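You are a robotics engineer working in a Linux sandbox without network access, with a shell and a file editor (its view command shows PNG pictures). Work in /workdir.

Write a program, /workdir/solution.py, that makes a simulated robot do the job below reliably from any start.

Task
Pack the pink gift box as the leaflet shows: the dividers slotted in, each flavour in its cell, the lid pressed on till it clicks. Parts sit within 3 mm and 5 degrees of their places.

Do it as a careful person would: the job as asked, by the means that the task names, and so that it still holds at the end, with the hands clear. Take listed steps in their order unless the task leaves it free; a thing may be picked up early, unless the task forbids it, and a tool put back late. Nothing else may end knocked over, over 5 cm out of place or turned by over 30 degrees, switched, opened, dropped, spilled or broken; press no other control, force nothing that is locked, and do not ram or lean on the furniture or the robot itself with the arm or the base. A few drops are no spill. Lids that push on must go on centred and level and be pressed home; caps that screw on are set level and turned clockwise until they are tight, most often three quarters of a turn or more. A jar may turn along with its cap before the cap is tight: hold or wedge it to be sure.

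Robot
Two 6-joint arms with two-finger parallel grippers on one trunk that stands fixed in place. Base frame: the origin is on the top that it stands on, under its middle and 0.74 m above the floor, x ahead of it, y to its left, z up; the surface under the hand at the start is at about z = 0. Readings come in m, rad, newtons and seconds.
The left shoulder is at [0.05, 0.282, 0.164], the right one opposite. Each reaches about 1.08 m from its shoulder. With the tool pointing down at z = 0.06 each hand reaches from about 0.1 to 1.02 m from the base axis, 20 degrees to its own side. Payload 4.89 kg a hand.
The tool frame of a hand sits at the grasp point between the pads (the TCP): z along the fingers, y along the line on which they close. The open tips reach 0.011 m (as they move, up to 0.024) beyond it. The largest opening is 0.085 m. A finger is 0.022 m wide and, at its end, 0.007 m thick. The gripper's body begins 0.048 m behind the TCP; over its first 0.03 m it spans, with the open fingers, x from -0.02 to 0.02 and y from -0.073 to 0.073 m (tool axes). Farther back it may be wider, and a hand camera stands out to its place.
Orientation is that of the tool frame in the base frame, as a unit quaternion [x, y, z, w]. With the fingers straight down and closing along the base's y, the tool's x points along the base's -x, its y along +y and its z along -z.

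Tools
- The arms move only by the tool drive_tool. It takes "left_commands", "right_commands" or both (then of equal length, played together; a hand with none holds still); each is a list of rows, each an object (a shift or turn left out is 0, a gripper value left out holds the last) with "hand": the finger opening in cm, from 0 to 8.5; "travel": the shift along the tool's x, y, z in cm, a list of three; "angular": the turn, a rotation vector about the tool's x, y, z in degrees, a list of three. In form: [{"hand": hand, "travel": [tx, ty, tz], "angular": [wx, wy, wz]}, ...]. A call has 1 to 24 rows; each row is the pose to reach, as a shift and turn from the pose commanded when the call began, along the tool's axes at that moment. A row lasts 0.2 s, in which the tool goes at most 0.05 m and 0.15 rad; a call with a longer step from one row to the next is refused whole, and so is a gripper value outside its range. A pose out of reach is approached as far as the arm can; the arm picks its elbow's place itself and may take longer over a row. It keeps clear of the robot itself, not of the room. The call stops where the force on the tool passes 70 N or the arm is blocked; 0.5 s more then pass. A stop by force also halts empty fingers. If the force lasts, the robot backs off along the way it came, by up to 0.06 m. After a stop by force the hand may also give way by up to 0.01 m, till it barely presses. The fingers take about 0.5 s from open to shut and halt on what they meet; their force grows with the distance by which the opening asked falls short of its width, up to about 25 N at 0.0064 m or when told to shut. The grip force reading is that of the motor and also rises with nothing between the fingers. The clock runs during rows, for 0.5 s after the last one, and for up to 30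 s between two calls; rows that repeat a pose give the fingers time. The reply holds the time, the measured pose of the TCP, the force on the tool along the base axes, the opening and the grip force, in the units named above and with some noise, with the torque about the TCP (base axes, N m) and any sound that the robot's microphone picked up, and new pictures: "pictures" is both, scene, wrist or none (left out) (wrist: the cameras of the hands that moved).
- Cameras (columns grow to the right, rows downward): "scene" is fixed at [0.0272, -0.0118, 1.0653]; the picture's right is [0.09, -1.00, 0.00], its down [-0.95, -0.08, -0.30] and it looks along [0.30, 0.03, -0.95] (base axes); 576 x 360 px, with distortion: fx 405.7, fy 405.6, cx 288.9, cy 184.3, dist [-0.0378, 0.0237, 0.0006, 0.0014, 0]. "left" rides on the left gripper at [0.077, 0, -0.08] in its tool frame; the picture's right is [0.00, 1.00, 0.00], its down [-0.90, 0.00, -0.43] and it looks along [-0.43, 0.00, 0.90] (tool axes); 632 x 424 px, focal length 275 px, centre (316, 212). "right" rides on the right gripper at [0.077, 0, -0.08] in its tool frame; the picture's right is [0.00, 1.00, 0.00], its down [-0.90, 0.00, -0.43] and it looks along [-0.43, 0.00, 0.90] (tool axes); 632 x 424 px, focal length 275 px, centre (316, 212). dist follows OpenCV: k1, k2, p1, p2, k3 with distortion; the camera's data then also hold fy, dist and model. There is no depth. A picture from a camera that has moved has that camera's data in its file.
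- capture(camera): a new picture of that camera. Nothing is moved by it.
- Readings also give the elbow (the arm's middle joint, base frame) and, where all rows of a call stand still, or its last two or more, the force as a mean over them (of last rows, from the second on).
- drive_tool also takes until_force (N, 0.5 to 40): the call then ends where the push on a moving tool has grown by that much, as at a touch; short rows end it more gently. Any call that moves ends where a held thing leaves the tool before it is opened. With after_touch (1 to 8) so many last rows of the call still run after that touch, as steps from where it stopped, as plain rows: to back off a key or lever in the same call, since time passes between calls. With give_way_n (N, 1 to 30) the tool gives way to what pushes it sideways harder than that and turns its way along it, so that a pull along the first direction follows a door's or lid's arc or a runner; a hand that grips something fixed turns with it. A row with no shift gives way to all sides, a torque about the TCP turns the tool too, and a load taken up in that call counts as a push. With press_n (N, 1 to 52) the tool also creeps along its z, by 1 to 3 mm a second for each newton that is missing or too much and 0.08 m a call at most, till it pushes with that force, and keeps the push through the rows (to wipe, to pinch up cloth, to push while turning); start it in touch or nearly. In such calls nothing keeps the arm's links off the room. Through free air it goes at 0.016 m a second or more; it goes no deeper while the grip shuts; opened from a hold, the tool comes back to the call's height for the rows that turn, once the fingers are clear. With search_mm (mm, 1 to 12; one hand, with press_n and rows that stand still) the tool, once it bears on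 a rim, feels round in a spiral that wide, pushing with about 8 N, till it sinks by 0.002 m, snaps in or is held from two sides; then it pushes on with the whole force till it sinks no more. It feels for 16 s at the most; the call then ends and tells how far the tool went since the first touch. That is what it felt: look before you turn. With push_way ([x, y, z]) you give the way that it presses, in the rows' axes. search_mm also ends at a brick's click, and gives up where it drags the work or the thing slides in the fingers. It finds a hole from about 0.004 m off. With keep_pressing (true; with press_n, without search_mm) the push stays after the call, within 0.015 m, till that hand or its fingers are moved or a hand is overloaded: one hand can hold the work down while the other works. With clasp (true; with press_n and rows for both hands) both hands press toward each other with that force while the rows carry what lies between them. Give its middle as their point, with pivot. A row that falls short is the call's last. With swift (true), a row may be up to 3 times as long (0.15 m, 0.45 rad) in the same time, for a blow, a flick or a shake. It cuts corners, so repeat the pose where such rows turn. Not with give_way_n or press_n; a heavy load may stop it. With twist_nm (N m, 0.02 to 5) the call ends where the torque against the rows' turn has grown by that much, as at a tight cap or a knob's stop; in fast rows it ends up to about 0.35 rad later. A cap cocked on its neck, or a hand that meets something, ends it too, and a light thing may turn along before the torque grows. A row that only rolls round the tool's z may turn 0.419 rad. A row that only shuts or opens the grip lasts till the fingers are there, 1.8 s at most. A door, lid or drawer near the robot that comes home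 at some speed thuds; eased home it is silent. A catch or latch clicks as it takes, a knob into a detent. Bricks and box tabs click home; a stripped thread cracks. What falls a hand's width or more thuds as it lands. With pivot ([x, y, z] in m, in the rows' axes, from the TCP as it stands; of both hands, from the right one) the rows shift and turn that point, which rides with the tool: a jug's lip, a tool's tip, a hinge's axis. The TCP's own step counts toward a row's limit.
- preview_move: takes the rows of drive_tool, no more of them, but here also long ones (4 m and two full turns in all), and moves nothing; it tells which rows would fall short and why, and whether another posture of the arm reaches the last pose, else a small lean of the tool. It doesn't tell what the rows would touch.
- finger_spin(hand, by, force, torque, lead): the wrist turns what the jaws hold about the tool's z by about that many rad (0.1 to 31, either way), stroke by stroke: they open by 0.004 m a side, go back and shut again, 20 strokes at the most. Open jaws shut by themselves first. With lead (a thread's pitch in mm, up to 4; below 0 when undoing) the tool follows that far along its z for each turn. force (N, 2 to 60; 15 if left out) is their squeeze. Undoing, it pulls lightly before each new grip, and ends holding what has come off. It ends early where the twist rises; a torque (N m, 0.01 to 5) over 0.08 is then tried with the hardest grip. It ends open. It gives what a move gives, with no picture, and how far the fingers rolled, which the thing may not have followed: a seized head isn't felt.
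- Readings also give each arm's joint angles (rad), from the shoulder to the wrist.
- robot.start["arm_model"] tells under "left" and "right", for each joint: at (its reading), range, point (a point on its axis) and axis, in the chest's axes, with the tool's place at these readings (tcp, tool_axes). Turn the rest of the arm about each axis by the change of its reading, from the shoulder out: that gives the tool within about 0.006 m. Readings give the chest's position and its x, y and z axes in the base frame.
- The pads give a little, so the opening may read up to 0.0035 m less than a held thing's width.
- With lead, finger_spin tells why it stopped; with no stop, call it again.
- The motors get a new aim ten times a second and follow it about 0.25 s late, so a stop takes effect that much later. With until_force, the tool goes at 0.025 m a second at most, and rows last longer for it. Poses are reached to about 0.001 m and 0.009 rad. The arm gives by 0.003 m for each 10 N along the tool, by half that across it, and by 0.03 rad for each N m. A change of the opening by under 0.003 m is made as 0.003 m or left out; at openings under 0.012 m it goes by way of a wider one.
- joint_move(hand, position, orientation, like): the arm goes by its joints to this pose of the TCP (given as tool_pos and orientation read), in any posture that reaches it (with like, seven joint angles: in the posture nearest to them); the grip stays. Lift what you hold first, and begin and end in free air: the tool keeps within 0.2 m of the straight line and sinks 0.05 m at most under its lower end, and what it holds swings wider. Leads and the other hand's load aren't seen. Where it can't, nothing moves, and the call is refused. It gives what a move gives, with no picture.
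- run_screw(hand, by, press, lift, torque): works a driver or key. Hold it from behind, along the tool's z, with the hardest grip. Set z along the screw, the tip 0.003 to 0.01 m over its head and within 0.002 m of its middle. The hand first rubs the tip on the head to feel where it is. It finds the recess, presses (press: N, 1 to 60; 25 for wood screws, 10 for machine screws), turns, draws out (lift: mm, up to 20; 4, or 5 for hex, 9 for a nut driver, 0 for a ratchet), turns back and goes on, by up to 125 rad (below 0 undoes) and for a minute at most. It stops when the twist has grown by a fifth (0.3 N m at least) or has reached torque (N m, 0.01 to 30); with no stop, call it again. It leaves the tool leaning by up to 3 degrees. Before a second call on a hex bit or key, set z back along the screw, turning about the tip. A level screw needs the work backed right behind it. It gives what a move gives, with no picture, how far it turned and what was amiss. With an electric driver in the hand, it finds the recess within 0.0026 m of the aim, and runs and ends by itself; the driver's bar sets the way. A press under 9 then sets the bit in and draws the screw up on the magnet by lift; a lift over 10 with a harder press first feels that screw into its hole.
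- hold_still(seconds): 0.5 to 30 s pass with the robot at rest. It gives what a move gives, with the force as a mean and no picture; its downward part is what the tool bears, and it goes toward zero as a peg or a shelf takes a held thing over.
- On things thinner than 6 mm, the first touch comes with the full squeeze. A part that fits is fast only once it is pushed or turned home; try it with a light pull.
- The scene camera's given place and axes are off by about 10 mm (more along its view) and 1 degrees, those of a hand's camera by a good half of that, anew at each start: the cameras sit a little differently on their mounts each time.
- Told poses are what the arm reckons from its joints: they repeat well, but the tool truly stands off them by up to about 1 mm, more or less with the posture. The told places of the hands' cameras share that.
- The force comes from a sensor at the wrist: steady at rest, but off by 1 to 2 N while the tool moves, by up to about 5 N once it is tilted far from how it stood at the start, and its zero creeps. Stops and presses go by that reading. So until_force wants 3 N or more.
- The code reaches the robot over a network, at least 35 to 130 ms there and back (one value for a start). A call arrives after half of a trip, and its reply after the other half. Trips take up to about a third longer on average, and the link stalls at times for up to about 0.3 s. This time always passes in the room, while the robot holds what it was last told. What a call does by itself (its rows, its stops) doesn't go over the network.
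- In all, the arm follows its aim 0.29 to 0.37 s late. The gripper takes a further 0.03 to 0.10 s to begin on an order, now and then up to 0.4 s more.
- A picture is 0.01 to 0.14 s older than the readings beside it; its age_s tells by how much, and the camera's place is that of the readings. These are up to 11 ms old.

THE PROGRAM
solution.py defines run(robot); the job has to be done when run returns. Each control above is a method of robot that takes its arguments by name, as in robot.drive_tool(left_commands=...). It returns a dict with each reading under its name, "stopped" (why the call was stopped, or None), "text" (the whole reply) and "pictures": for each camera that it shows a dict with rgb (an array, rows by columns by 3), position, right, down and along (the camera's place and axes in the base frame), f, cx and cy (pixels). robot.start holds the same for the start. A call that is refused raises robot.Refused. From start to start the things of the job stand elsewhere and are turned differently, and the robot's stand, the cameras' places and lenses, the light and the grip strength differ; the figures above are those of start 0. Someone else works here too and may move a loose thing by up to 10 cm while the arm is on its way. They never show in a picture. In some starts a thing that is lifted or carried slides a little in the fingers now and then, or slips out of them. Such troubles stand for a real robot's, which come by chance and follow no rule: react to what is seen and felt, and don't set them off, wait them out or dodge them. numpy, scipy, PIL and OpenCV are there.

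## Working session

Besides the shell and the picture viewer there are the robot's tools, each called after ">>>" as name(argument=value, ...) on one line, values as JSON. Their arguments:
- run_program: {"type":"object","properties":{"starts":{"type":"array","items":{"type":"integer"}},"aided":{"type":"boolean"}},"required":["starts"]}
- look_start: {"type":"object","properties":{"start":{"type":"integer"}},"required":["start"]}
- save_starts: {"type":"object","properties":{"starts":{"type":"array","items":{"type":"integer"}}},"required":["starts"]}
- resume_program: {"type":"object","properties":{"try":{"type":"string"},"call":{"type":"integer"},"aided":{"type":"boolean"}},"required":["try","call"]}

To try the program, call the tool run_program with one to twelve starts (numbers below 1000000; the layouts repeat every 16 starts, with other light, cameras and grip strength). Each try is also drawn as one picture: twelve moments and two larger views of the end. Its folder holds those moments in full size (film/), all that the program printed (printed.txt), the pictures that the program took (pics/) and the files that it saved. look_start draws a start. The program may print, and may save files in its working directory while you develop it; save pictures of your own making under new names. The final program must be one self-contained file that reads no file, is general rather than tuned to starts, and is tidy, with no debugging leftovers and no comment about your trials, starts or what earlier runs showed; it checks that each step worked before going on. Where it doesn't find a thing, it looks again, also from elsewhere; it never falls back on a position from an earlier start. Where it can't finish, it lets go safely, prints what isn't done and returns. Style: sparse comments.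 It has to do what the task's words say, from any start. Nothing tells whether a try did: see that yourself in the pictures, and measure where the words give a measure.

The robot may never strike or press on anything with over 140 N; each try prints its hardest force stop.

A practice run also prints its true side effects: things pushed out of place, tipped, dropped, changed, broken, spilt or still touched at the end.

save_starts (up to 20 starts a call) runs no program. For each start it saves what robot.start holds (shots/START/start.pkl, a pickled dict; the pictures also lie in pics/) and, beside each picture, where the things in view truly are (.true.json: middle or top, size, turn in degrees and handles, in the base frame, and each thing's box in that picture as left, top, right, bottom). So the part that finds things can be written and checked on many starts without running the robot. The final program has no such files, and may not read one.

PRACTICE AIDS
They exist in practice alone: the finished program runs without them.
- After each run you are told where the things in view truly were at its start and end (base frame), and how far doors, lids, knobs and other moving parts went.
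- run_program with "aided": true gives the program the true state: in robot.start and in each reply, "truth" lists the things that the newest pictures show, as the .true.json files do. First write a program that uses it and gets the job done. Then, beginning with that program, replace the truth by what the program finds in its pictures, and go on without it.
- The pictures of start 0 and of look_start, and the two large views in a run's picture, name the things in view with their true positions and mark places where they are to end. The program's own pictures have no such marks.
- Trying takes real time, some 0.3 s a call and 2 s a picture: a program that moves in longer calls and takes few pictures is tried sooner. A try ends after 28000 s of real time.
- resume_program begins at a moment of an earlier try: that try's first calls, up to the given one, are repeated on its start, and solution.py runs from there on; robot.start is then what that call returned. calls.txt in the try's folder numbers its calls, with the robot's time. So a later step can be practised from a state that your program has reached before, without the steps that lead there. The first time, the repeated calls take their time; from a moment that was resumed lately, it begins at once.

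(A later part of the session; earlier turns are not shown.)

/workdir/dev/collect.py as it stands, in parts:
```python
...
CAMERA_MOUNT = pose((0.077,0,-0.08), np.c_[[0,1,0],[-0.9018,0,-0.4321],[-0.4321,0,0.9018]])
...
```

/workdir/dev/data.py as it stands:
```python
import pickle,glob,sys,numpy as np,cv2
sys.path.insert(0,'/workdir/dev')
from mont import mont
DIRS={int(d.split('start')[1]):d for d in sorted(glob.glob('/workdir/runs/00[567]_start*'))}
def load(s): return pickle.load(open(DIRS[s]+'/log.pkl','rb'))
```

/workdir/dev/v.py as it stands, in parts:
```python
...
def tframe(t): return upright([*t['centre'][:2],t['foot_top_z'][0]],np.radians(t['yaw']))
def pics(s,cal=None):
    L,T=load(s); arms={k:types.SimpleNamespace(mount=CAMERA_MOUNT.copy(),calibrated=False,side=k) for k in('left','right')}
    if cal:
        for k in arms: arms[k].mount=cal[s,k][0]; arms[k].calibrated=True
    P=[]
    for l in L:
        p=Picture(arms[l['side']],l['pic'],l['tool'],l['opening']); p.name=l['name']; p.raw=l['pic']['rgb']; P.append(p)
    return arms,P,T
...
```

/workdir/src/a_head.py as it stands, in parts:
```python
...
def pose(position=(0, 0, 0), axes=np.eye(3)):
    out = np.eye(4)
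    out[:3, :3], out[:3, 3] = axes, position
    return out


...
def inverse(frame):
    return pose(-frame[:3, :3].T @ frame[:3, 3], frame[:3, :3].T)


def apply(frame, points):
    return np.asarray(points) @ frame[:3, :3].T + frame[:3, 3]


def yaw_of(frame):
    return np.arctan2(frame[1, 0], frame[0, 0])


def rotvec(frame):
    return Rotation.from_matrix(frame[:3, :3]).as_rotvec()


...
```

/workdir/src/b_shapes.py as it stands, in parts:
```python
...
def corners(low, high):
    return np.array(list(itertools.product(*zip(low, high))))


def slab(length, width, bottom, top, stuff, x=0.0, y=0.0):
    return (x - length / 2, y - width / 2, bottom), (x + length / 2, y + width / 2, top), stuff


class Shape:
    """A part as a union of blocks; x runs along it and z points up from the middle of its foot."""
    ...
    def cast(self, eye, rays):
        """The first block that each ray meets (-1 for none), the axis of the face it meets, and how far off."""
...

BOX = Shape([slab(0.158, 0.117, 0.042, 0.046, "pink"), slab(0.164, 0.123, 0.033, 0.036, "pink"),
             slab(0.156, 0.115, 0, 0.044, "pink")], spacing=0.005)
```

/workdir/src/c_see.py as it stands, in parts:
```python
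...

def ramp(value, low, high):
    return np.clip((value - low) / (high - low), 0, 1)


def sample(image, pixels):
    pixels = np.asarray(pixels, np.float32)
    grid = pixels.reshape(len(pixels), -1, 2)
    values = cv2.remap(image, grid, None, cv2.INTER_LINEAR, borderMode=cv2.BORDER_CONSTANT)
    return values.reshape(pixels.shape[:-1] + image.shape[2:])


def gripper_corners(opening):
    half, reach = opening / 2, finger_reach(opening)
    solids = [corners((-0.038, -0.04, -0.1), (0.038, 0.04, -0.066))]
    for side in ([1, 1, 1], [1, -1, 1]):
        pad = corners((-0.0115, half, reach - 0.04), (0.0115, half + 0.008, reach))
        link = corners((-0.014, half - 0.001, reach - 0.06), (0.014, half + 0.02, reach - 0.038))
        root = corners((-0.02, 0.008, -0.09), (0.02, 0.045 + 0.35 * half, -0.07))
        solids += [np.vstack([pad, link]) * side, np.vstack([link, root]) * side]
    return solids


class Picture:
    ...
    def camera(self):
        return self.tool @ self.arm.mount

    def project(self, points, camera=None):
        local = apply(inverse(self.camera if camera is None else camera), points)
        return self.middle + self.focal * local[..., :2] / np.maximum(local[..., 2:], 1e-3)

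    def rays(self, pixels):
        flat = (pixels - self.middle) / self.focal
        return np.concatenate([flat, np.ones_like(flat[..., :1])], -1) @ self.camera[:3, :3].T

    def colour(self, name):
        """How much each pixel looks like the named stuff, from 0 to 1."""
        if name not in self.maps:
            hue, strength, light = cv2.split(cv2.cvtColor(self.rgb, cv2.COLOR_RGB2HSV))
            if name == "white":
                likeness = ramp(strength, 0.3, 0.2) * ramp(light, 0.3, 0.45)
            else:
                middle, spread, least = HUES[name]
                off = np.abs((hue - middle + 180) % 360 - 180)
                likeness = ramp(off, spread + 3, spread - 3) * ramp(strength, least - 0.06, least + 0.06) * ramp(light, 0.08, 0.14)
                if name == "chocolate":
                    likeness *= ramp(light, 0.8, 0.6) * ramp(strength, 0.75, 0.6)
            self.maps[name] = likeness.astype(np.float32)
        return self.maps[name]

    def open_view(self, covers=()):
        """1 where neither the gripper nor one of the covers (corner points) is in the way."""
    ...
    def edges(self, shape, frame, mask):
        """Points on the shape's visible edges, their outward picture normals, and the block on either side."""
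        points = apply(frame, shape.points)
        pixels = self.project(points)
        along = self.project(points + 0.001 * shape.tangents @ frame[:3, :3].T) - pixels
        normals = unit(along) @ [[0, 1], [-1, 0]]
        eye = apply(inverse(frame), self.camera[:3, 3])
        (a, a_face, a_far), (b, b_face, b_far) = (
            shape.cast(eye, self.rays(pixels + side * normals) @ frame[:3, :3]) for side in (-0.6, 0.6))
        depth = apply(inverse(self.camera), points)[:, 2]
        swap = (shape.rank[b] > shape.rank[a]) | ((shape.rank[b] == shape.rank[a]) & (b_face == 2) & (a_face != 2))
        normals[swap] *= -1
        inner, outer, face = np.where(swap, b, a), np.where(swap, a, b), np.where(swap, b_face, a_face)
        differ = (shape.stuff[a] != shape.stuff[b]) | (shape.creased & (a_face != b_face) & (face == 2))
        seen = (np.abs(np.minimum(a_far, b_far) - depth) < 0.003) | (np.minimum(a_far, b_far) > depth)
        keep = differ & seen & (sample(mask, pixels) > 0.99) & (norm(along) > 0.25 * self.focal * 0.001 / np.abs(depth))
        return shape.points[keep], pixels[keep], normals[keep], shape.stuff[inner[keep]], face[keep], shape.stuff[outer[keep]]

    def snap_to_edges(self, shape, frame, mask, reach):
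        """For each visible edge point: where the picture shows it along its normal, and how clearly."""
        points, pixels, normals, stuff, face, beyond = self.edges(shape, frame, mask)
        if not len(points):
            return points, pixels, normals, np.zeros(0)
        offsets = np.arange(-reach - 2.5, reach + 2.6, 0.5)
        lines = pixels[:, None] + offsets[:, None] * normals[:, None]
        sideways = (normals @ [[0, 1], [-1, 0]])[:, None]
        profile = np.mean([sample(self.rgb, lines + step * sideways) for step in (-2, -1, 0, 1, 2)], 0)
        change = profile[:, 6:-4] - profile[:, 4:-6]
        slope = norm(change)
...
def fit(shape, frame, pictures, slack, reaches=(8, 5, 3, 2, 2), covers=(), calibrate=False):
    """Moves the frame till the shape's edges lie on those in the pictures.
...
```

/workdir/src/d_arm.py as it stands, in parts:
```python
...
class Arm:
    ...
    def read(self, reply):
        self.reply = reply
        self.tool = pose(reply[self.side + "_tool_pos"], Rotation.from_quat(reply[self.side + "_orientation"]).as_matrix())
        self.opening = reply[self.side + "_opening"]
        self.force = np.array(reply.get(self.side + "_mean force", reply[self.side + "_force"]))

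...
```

View /workdir/pics/c.png

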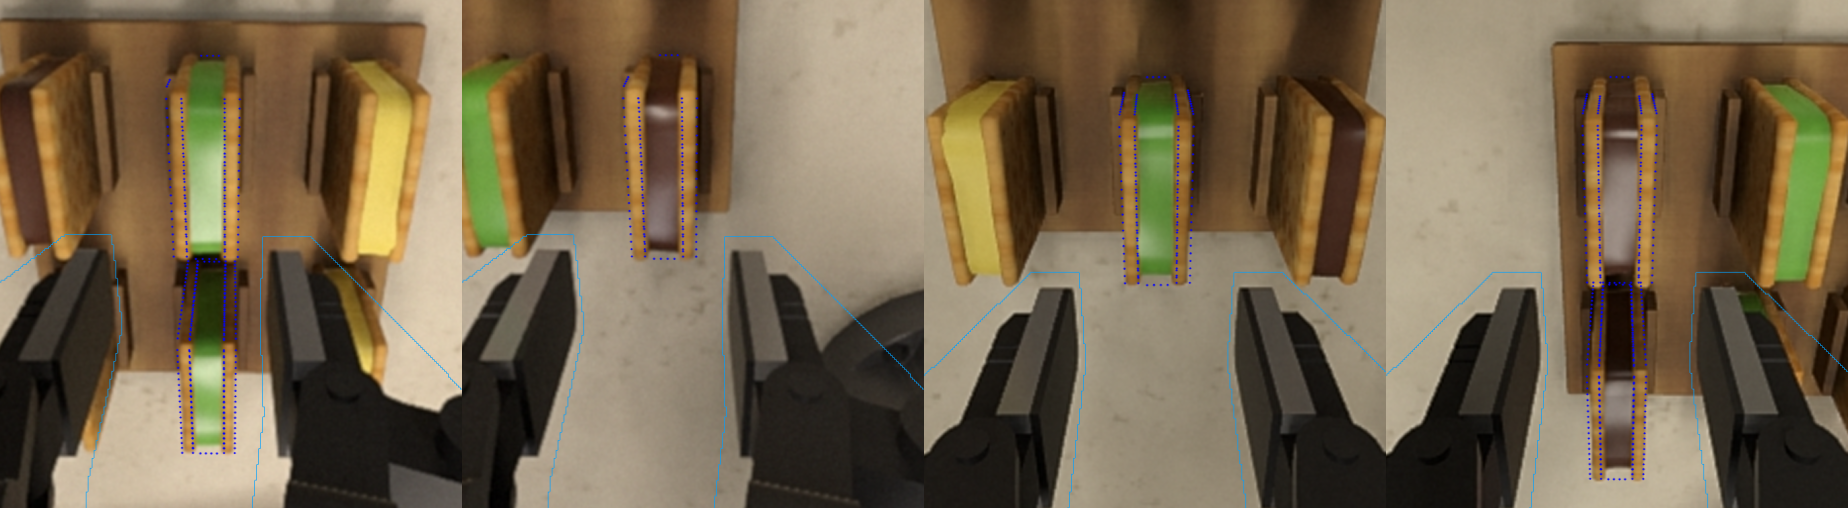

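```bash
cd /workdir
python3 - <<'E'
s=open('src/b_shapes.py').read()
s=s[:s.index('BOX = Shape')]+'''def cracker(flavour):
    biscuits = [slab(0.0605, 0.0046, 0, 0.0608, "biscuit", y=side * 0.0084) for side in (-1, 1)]
    return Shape(biscuits + [slab(0.0565, 0.0122, 0.002, 0.059, flavour)], creased=True)


FLAVOURS = ("pandan", "vanilla", "chocolate")
SHAPES = {
    "box": Shape([slab(0.154, 0.1126, 0.041, 0.0447, "pink"), slab(0.1626, 0.1222, 0.032, 0.0333, "pink"),
                  slab(0.1533, 0.1122, 0, 0.041, "pink")], spacing=0.005),
    "teal": Shape([slab(0.107, 0.0093, 0, 0.019, "teal"), slab(0.025, 0.0093, 0.017, 0.0394, "teal")]
                  + [slab(0.029, 0.0093, 0.017, 0.0394, "teal", side * 0.039) for side in (-1, 1)]),
    "white": Shape([slab(0.1482, 0.0096, 0, 0.0395, "white")], creased=True, contrast=0.02),
    "lid": Shape([slab(0.0586, 0.0106, 0.0403, 0.0622, "pink")], spacing=0.002),
    **{flavour: cracker(flavour) for flavour in FLAVOURS}}


'''
open('src/b_shapes.py','w').write(s)
s=open('src/c_see.py').read()
s=s.replace('''link = corners((-0.014, half - 0.001, reach - 0.06), (0.014, half + 0.02, reach - 0.038))''','''link = corners((-0.014, half - 0.001, reach - 0.06), (0.014, half + 0.023, reach - 0.034))''')
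s=s.replace('''pad = corners((-0.0115, half, reach - 0.04), (0.0115, half + 0.008, reach))''','''pad = corners((-0.011, half, reach - 0.04), (0.011, half + 0.011, reach - 0.001))''')
s=s.replace('''            if name == "white":
                top = (face[mine] == 2)[:, None]
                fits[mine] *= inside * np.where(top & (change[mine][..., 2] > 0), 0.25, 1)
            else:
                fits[mine] *= np.where((beyond[mine] == name)[:, None], inside, ramp(inside - outside, 0, 0.6))
''','''            top, darker = (face[mine] == 2)[:, None], change[mine][..., 2 if name == "white" else 0] < 0
            by_colour = ramp(inside - outside, 0, 0.6)
            if name == "white":
                fits[mine] *= inside * np.where(top & ~darker, 0.25, 1)
            elif name == "biscuit":
                fits[mine] *= np.maximum(by_colour, 0.8 * inside * (top & darker))
            else:
                fits[mine] *= by_colour
''')
s=s.replace("points, pixels, normals, stuff, face, beyond = self.edges","points, pixels, normals, stuff, face = self.edges").replace(", face[keep], shape.stuff[outer[keep]]",", face[keep]")
s=s.replace("inner, outer, face = np.where(swap, b, a), np.where(swap, a, b), np.where(swap, b_face, a_face)","inner, face = np.where(swap, b, a), np.where(swap, b_face, a_face)")
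s=s.replace('''    def snap_to_edges(''','''    def faces(self, shape, frame, mask):
        """Pixels that the shape should fill, with the stuff and the face's axis at each."""
        outline = self.project(apply(frame, shape.corners))
        low, high = np.maximum(outline.min(0), 0), np.minimum(outline.max(0), mask.shape[::-1])
        pixels = low + np.random.default_rng(0).random((700, 2)) * np.maximum(high - low, 0)
        hit, face, _ = shape.cast(apply(inverse(frame), self.camera[:3, 3]), self.rays(pixels) @ frame[:3, :3])
        keep = (hit >= 0) & (sample(mask, pixels) > 0.99) & (high > low).all()
        return pixels[keep], shape.stuff[hit[keep]], face[keep]

    def snap_to_edges(''')
open('src/c_see.py','w').write(s)
E
cd dev; cat >> v.py <<'E'
def kind(t):
    n=t['name']
    for k,w in (('box','pink gift'),('teal','teal'),('white','white div'),('lid','clear gift'),*((f,f) for f in FLAVOURS)):
        if w in n: return k
E
cat > col.py <<'E'
from v import *
ref=pickle.load(open('ref.pkl','rb')); S={}
for s in DIRS:
    arms,P,T=pics(s,ref)
    for p in P:
        hsv=cv2.cvtColor(p.rgb,cv2.COLOR_RGB2HSV); m=p.open_view()
        for t in T:
            k=kind(t)
            if not k or t['tilt'] not in (0,90) or (k=='teal' and t['tilt']): continue
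            px,st,fc=p.faces(SHAPES[k],tframe(t),m)
            for n in set(st):
                for top in (0,1):
                    g=(st==n)&((fc==2)==top)
                    if g.sum()>25:
                        v=hsv[px[g,1].round().astype(int).clip(0,423),px[g,0].round().astype(int).clip(0,631)]; v[:,0]=(v[:,0]+90)%360-90
                        S.setdefault((n if k!='lid' else 'handle',top),[]).append(np.r_[np.median(v,0),sample(p.colour(n),px[g]).mean()])
for k,v in sorted(S.items()):
    q=np.percentile(v,[3,50,97],axis=0); print(str(k[0]),k[1],len(v),'H',q[:,0].round(),'S',q[:,1],'V',q[:,2],'like',q[:,3])
E
python3 col.py; cat > cal2.py <<'E'
from v import *
ref=pickle.load(open('ref.pkl','rb')); E=[]; BOX=SHAPES['box']; O=[]
for s in DIRS:
    arms,P,T=pics(s); B=tframe([t for t in T if 'pink' in t['name']][0])
    for k,a in arms.items():
        V=[p for p in P if p.arm is a and p.name in('box','survey')]
        F,q=fit(BOX,B,V,[.02,.02,0,0,0,.1],(24,14,8,4),calibrate=True); a.calibrated=True
        F,q=fit(BOX,F,V,[.02,.02,0,0,0,.1],(4,3,2),calibrate=True)
        d=inverse(ref[s,k][0])@a.mount
        E.append(np.r_[(a.mount-ref[s,k][0])[:3,3]*1000,np.degrees(rotvec(d)),(F-B)[:2,3]*1000,np.degrees(yaw_of(inverse(B)@F)),q])
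        a.mount=ref[s,k][0]
        for p in V:
            if p.name=='box': O.append(p.tool[:3,:2].T@(fit(BOX,ref[s,k][1],[p],[.02,.02,0,0,0,.1])[0]-ref[s,k][1])[:3,3]*1000)
print(np.mean(E,0),np.std(E,0),np.abs(E).max(0),sep='\n'); print(np.mean(O,0),np.std(O,0))
E
python3 cal2.py
```

```text
biscuit 0 1215 H [30. 33. 38.] S [0.6  0.66 0.74] V [0.32 0.51 0.82] like [0.65 0.96 1.  ]
biscuit 1 897 H [35. 37. 40.] S [0.53 0.58 0.64] V [0.72 0.96 1.11] like [0.63 0.9  1.  ]
chocolate 0 280 H [20. 25. 35.] S [0.5  0.63 0.84] V [0.18 0.29 0.65] like [0.   0.33 0.74]
chocolate 1 306 H [16. 21. 26.] S [0.18 0.52 0.62] V [0.29 0.46 0.79] like [0.21 0.58 0.81]
handle 0 153 H [-8. -2.  4.] S [0.25 0.37 0.44] V [0.68 0.82 0.97] like [0.46 0.78 0.97]
handle 1 113 H [-15. -12.   4.] S [0.18 0.32 0.36] V [0.29 1.18 1.35] like [0.22 0.93 1.  ]
pandan 0 261 H [44. 85. 94.] S [0.58 0.66 0.76] V [0.27 0.53 0.83] like [0.08 0.73 0.89]
pandan 1 303 H [86. 94. 99.] S [0.33 0.55 0.64] V [0.62 0.88 1.06] like [0.66 0.83 0.91]
pink 0 125 H [-10.  -3.   2.] S [0.37 0.42 0.46] V [0.49 0.69 0.93] like [0.53 0.83 0.97]
pink 1 341 H [-14. -11.  -8.] S [0.29 0.39 0.48] V [0.66 0.86 1.09] like [0.85 0.99 1.  ]
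teal 0 223 H [138. 159. 167.] S [0.2  0.39 0.49] V [0.35 0.51 0.7 ] like [0.21 0.73 0.93]
teal 1 188 H [168. 172. 174.] S [0.35 0.45 0.51] V [0.63 0.79 0.96] like [0.79 0.95 1.  ]
vanilla 0 232 H [36. 47. 50.] S [0.58 0.66 0.73] V [0.43 0.81 1.08] like [0.07 0.71 0.88]
vanilla 1 288 H [50. 51. 59.] S [0.37 0.53 0.6 ] V [0.87 1.17 1.3 ] like [0.71 0.92 0.98]
white 0 464 H [31. 41. 55.] S [0.11 0.15 0.34] V [0.55 0.79 0.96] like [0.24 0.99 1.  ]
white 1 449 H [ 39.  51. 155.] S [0.02 0.05 0.08] V [1.   1.2  1.47] like [0.96 1.   1.  ]
[-1.15  0.04 -1.1   0.23 -0.03  0.13 -0.38  0.12 -0.13  0.81]
[0.89 1.3  1.23 0.26 0.24 0.41 0.59 0.42 0.67 0.05]
[3.91 3.77 4.21 1.13 0.99 1.35 1.46 1.02 1.76 0.89]
[ 0.58 -0.05] [0.36 1.18]
```

```bash
cd /workdir; python3 - <<'E'
s=open('src/c_see.py').read()
a=s.index('HUES ='); b=s.index('def ramp')
s=s[:a]+'''HUES = {"pink": (353, 17, 0.2), "teal": (168, 26, 0.22), "pandan": (95, 27, 0.22),
        "vanilla": (56, 11, 0.3), "biscuit": (35, 9, 0.38), "chocolate": (12, 16, 0.14)}


'''+s[b:]
s=s.replace("ramp(light, 0.8, 0.6) * ramp(strength, 0.75, 0.6)","ramp(light, 0.9, 0.7) * ramp(strength, 0.8, 0.66)")
open('src/c_see.py','w').write(s)
E
cd dev; cat > cal3.py <<'E'
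from v import *
ref=pickle.load(open('ref.pkl','rb')); BOX=SHAPES['box']
for s in [0,2,3,5,10,12]:
    arms,P,T=pics(s,ref); B=tframe([t for t in T if 'pink' in t['name']][0])
    for k,a in arms.items():
        V=[p for p in P if p.arm is a and p.name in('box','survey')]
        F,q=fit(BOX,B,V,[.02,.02,0,0,0,.1],(8,4,3,2),calibrate=True)
        out=[]
        for p in V:
            G,q=fit(BOX,F,[p],[.02,.02,0,0,0,.1]); d=p.tool[:3,:2].T@(G-F)[:3,3]*1000
            out.append('%s(%.1f %.1f %.1f)'%(p.name[0],*d,np.degrees(yaw_of(inverse(F)@G))))
        print(s,k[0],' '.join(out))
E
python3 cal3.py
```

```text
0 l s(-0.0 0.5 0.0) s(0.1 -0.0 -0.1) s(-1.6 -0.4 0.1) b(-0.1 0.8 -0.4) b(-0.0 -0.1 0.2) b(-0.0 0.1 -0.1) b(0.0 -0.2 -0.1)
0 r s(-0.1 -0.2 -0.0) s(-0.3 1.1 0.2) s(0.8 0.1 -0.2) b(0.4 -0.1 -0.0) b(0.0 -1.4 0.0) b(-0.2 -1.0 -0.1) b(-0.0 0.3 -0.1)
2 l s(-0.1 -0.0 0.1) s(0.8 3.0 0.2) s(-2.1 0.2 -0.1) b(0.4 0.5 0.6) b(0.0 -0.4 0.0) b(-0.1 -0.8 -0.7) b(-0.0 0.6 -0.0)
2 r s(-0.2 0.2 -0.1) s(1.1 0.3 0.0) s(-0.1 -0.1 0.1) b(0.0 -0.0 -0.0) b(-0.1 0.5 -0.1) b(0.1 -0.1 -0.0) b(0.0 0.1 -0.0)
3 l s(-0.4 0.0 -0.0) s(-1.9 1.7 -0.1) s(-0.4 2.2 -0.2) b(0.0 -0.0 -0.2) b(-0.2 -1.7 -0.2) b(0.1 -0.5 -0.3) b(-0.4 -0.9 -0.1)
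3 r s(-1.7 0.1 -0.3) s(-0.1 0.4 -0.1) s(0.5 -0.4 -0.0) b(-0.0 0.5 0.0) b(-0.1 1.5 -0.1) b(0.1 0.2 0.2) b(-0.1 -0.7 0.1)
5 l s(-6.6 4.0 0.3) s(0.1 0.2 0.1) s(-0.0 -0.5 -0.0) b(0.2 -0.0 -0.2) b(0.0 -0.6 -0.0) b(-0.4 0.3 0.2) b(-0.5 0.1 0.4)
5 r s(0.2 -0.6 0.0) s(0.4 0.5 -0.1) s(-0.3 -0.2 0.1) b(0.9 -0.2 0.0) b(0.0 -0.9 -0.2) b(-0.1 0.2 -0.1) b(0.1 0.4 0.1)
10 l s(-0.3 -0.1 -0.1) s(3.0 -1.9 0.7) s(0.5 -0.1 0.9) b(0.3 0.3 -0.1) b(0.0 -0.2 -0.1) b(0.0 1.9 0.1) b(-0.2 2.0 -0.1)
10 r s(-0.0 -0.1 -0.0) s(1.0 0.4 0.0) s(-0.5 -1.0 -0.2) b(0.8 -0.1 0.1) b(-0.3 -0.8 0.2) b(-0.4 0.1 -0.0) b(0.3 0.9 0.1)
12 l s(-0.1 -0.9 -0.1) s(-0.9 0.9 0.0) s(-0.3 0.1 -0.1) b(-0.0 -0.2 -0.2) b(-0.0 -2.0 0.0) b(-0.1 -0.3 -0.3) b(0.0 0.5 0.1)
12 r s(-0.8 -0.4 -0.1) s(0.5 0.6 -0.2) s(0.1 0.2 0.0) b(0.1 -0.1 0.1) b(-0.0 -1.2 0.0) b(0.2 -0.1 0.0) b(-0.0 0.9 0.0)
```

```bash
cd /workdir/dev; cat > cal4.py <<'E'
from v import *
ref=pickle.load(open('ref.pkl','rb')); BOX=SHAPES['box']
for s,k in [(10,'left'),(12,'left'),(3,'right')]:
    arms,P,T=pics(s,ref); B=tframe([t for t in T if 'pink' in t['name']][0]); a=arms[k]; L=[l for l in load(s)[0] if l['side']==k and l['name']=='box']
    V=[p for p in P if p.arm is a and p.name in('box',)]
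    F,q=fit(BOX,B,V,[.02,.02,0,0,0,.1],(8,4,3,2),calibrate=True)
    for p,l in zip(V,L):
        m=p.open_view(); pts,px,nm,cl=p.snap_to_edges(BOX,F,m,6); r=np.sum((px-p.project(apply(F,pts)))*nm,1)
        o=[]
        for n,d in (('L',(-1,0)),('R',(1,0)),('T',(0,-1)),('B',(0,1))):
            g=(nm@d>0.7)&(cl>0.3); o.append('%s %.1f±%.1f'%(n,np.median(r[g]),np.std(r[g])))
        c=l['pic']; C=pose(c['position'],np.c_[c['right'],c['down'],c['along']]); dd=inverse(p.tool@CAMERA_MOUNT)@C
        print(s,k[0],*o,'age',c['age_s'],'cam-vs-tool',dd[:3,3]*1000,np.degrees(rotvec(dd)),'q7',l['q'][6])
E
python3 cal4.py
```

```text
10 l L -0.2±0.3 R 1.8±0.7 T 0.7±0.4 B -0.1±0.2 age 0.021 cam-vs-tool [-0.35 -0.67  0.52] [ 0.14 -0.02 -0.02] q7 2.723
10 l L 0.4±0.8 R -0.1±1.0 T 0.1±0.5 B -0.1±0.1 age 0.015 cam-vs-tool [ 0.65 -0.23  0.05] [ 0.24  0.03 -0.1 ] q7 -1.988
10 l L -2.1±1.0 R -0.4±0.6 T 0.0±0.5 B 0.1±0.2 age 0.044 cam-vs-tool [0.25 0.26 0.99] [0.07 0.1  0.05] q7 -0.41
10 l L -2.5±1.1 R 0.4±1.4 T -0.0±0.4 B 0.4±0.2 age 0.032 cam-vs-tool [-0.42 -0.07  0.72] [ 0.07 -0.02 -0.01] q7 1.154
12 l L 0.2±0.7 R 0.1±1.0 T -1.4±0.8 B -0.2±0.5 age 0.051 cam-vs-tool [-0.6   0.4   0.53] [ 0.12 -0.07  0.06] q7 2.185
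12 l L 1.2±1.1 R -1.9±0.6 T -0.1±0.5 B 2.1±1.2 age 0.048 cam-vs-tool [-0.62 -0.3   0.63] [ 0.17 -0.02  0.07] q7 -2.522
12 l L -0.5±0.7 R -2.3±1.3 T -0.8±0.5 B -0.0±0.2 age 0.029 cam-vs-tool [ 0.17 -0.87  0.46] [ 0.21  0.06 -0.01] q7 -0.955
12 l L -1.3±0.9 R -1.4±1.3 T 0.1±0.7 B 0.0±0.2 age 0.02 cam-vs-tool [0.69 0.05 0.96] [0.14 0.07 0.12] q7 0.616
3 r L -1.0±1.3 R 0.5±0.9 T -0.3±0.8 B -0.1±0.2 age 0.038 cam-vs-tool [-0.82  0.25 -0.42] [0.12 0.06 0.05] q7 0.806
3 r L -1.8±1.7 R -0.2±1.6 T -0.4±0.9 B 0.1±1.4 age 0.021 cam-vs-tool [ 0.04 -0.39 -0.59] [-0.04 -0.    0.03] q7 -0.763
3 r L 0.0±0.8 R 0.2±1.2 T -0.0±0.8 B -0.0±0.2 age 0.028 cam-vs-tool [ 0.67  0.33 -0.27] [ 0.09 -0.08  0.09] q7 -2.339
3 r L 0.7±1.5 R -1.1±1.5 T -0.5±0.7 B -0.0±0.2 age 0.043 cam-vs-tool [ 0.16  0.85 -0.04] [ 0.21 -0.08  0.01] q7 2.375
```

```bash
cd /workdir && ls && wc -l src/* dev/*.py && cat src/a_head.py src/b_shapes.py
```

```text
dev
pics
runs
shots
solution.py
src
start0
summ.py
   74 src/a_head.py
   57 src/b_shapes.py
  186 src/c_see.py
  229 src/d_arm.py
   36 dev/ba.py
   12 dev/cal.py
   14 dev/cal2.py
   12 dev/cal3.py
   13 dev/cal4.py
   18 dev/col.py
   57 dev/collect.py
    5 dev/data.py
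   27 dev/dims.py
   18 dev/dims2.py
   12 dev/mont.py
    9 dev/t1.py
   27 dev/v.py
   35 dev/x0.py
  841 total
"""Packs the pink gift box: teal divider, white dividers, crackers by flavour, lid."""
import itertools

import cv2
import numpy as np
from scipy import ndimage
from scipy.spatial.transform import Rotation

X, Y, Z = np.eye(3)


class Trouble(Exception):
    """A step could not be done."""


def spin(axis, angle):
    return Rotation.from_rotvec(np.asarray(axis, float) * angle).as_matrix()


def pose(position=(0, 0, 0), axes=np.eye(3)):
    out = np.eye(4)
    out[:3, :3], out[:3, 3] = axes, position
    return out


def shift(x=0.0, y=0.0, z=0.0):
    return pose((x, y, z))


def turn(axis, angle):
    return pose(axes=spin(axis, angle))


def upright(position, yaw):
    return pose(position, spin(Z, yaw))


def pointing_down(position, yaw, lean=0.0):
    return upright(position, yaw) @ turn(Y, np.pi + lean)


def inverse(frame):
    return pose(-frame[:3, :3].T @ frame[:3, 3], frame[:3, :3].T)


def apply(frame, points):
    return np.asarray(points) @ frame[:3, :3].T + frame[:3, 3]


def yaw_of(frame):
    return np.arctan2(frame[1, 0], frame[0, 0])


def rotvec(frame):
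    return Rotation.from_matrix(frame[:3, :3]).as_rotvec()


def norm(vectors):
    return np.linalg.norm(vectors, axis=-1)


def unit(vectors):
    return vectors / np.maximum(norm(vectors), 1e-12)[..., None]


def gap(a, b):
    """Distance and angle between two frames."""
    return norm(a[:3, 3] - b[:3, 3]), norm(rotvec(inverse(a) @ b))


def blend(a, b, share):
    return pose(a[:3, 3] + share * (b[:3, 3] - a[:3, 3]), a[:3, :3] @ spin(rotvec(inverse(a) @ b), share))


# ---------------------------------------------------------------- the parts

def corners(low, high):
    return np.array(list(itertools.product(*zip(low, high))))


def slab(length, width, bottom, top, stuff, x=0.0, y=0.0):
    return (x - length / 2, y - width / 2, bottom), (x + length / 2, y + width / 2, top), stuff


class Shape:
    """A part as a union of blocks; x runs along it and z points up from the middle of its foot."""

    def __init__(self, blocks, spacing=0.003, creased=False, contrast=0.06):
        self.low, self.high = (np.array([item[i] for item in blocks]) for i in (0, 1))
        names = [item[2] for item in blocks]
        self.stuff = np.array(names + [""])
        self.rank = np.array([len(names) - names.index(name) for name in names] + [0])
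        self.creased, self.contrast = creased, contrast
        self.size = self.high.max(0) - self.low.min(0)
        self.corners = corners(self.low.min(0), self.high.max(0))
        points, tangents = [], []
        for low, high in zip(self.low, self.high):
            for a, b in itertools.combinations(corners(low, high), 2):
                if np.count_nonzero(b - a) == 1 and norm(b - a) > 0.006:
                    along = unit(b - a)
                    count = max(3, round(norm(b - a) / spacing))
                    points += list(np.linspace(a + 0.003 * along, b - 0.003 * along, count))
                    tangents += [along] * count
        self.points, self.tangents = np.array(points), np.array(tangents)

    def cast(self, eye, rays):
        """The first block that each ray meets (-1 for none), the axis of the face it meets, and how far off."""
        rays = np.where(np.abs(rays) < 1e-9, 1e-9, rays)[:, None]
        first, second = (self.low - eye) / rays, (self.high - eye) / rays
        entry = np.minimum(first, second)
        far = np.where((entry.max(2) < np.maximum(first, second).min(2)) & (entry.max(2) > 0), entry.max(2), np.inf)
        hit, rows = far.argmin(1), np.arange(len(far))
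        return np.where(np.isfinite(far.min(1)), hit, -1), entry[rows, hit].argmax(1), far.min(1)


def cracker(flavour):
    biscuits = [slab(0.0605, 0.0046, 0, 0.0608, "biscuit", y=side * 0.0084) for side in (-1, 1)]
    return Shape(biscuits + [slab(0.0565, 0.0122, 0.002, 0.059, flavour)], creased=True)


FLAVOURS = ("pandan", "vanilla", "chocolate")
SHAPES = {
    "box": Shape([slab(0.154, 0.1126, 0.041, 0.0447, "pink"), slab(0.1626, 0.1222, 0.032, 0.0333, "pink"),
                  slab(0.1533, 0.1122, 0, 0.041, "pink")], spacing=0.005),
    "teal": Shape([slab(0.107, 0.0093, 0, 0.019, "teal"), slab(0.025, 0.0093, 0.017, 0.0394, "teal")]
                  + [slab(0.029, 0.0093, 0.017, 0.0394, "teal", side * 0.039) for side in (-1, 1)]),
    "white": Shape([slab(0.1482, 0.0096, 0, 0.0395, "white")], creased=True, contrast=0.02),
    "lid": Shape([slab(0.0586, 0.0106, 0.0403, 0.0622, "pink")], spacing=0.002),
    **{flavour: cracker(flavour) for flavour in FLAVOURS}}
```

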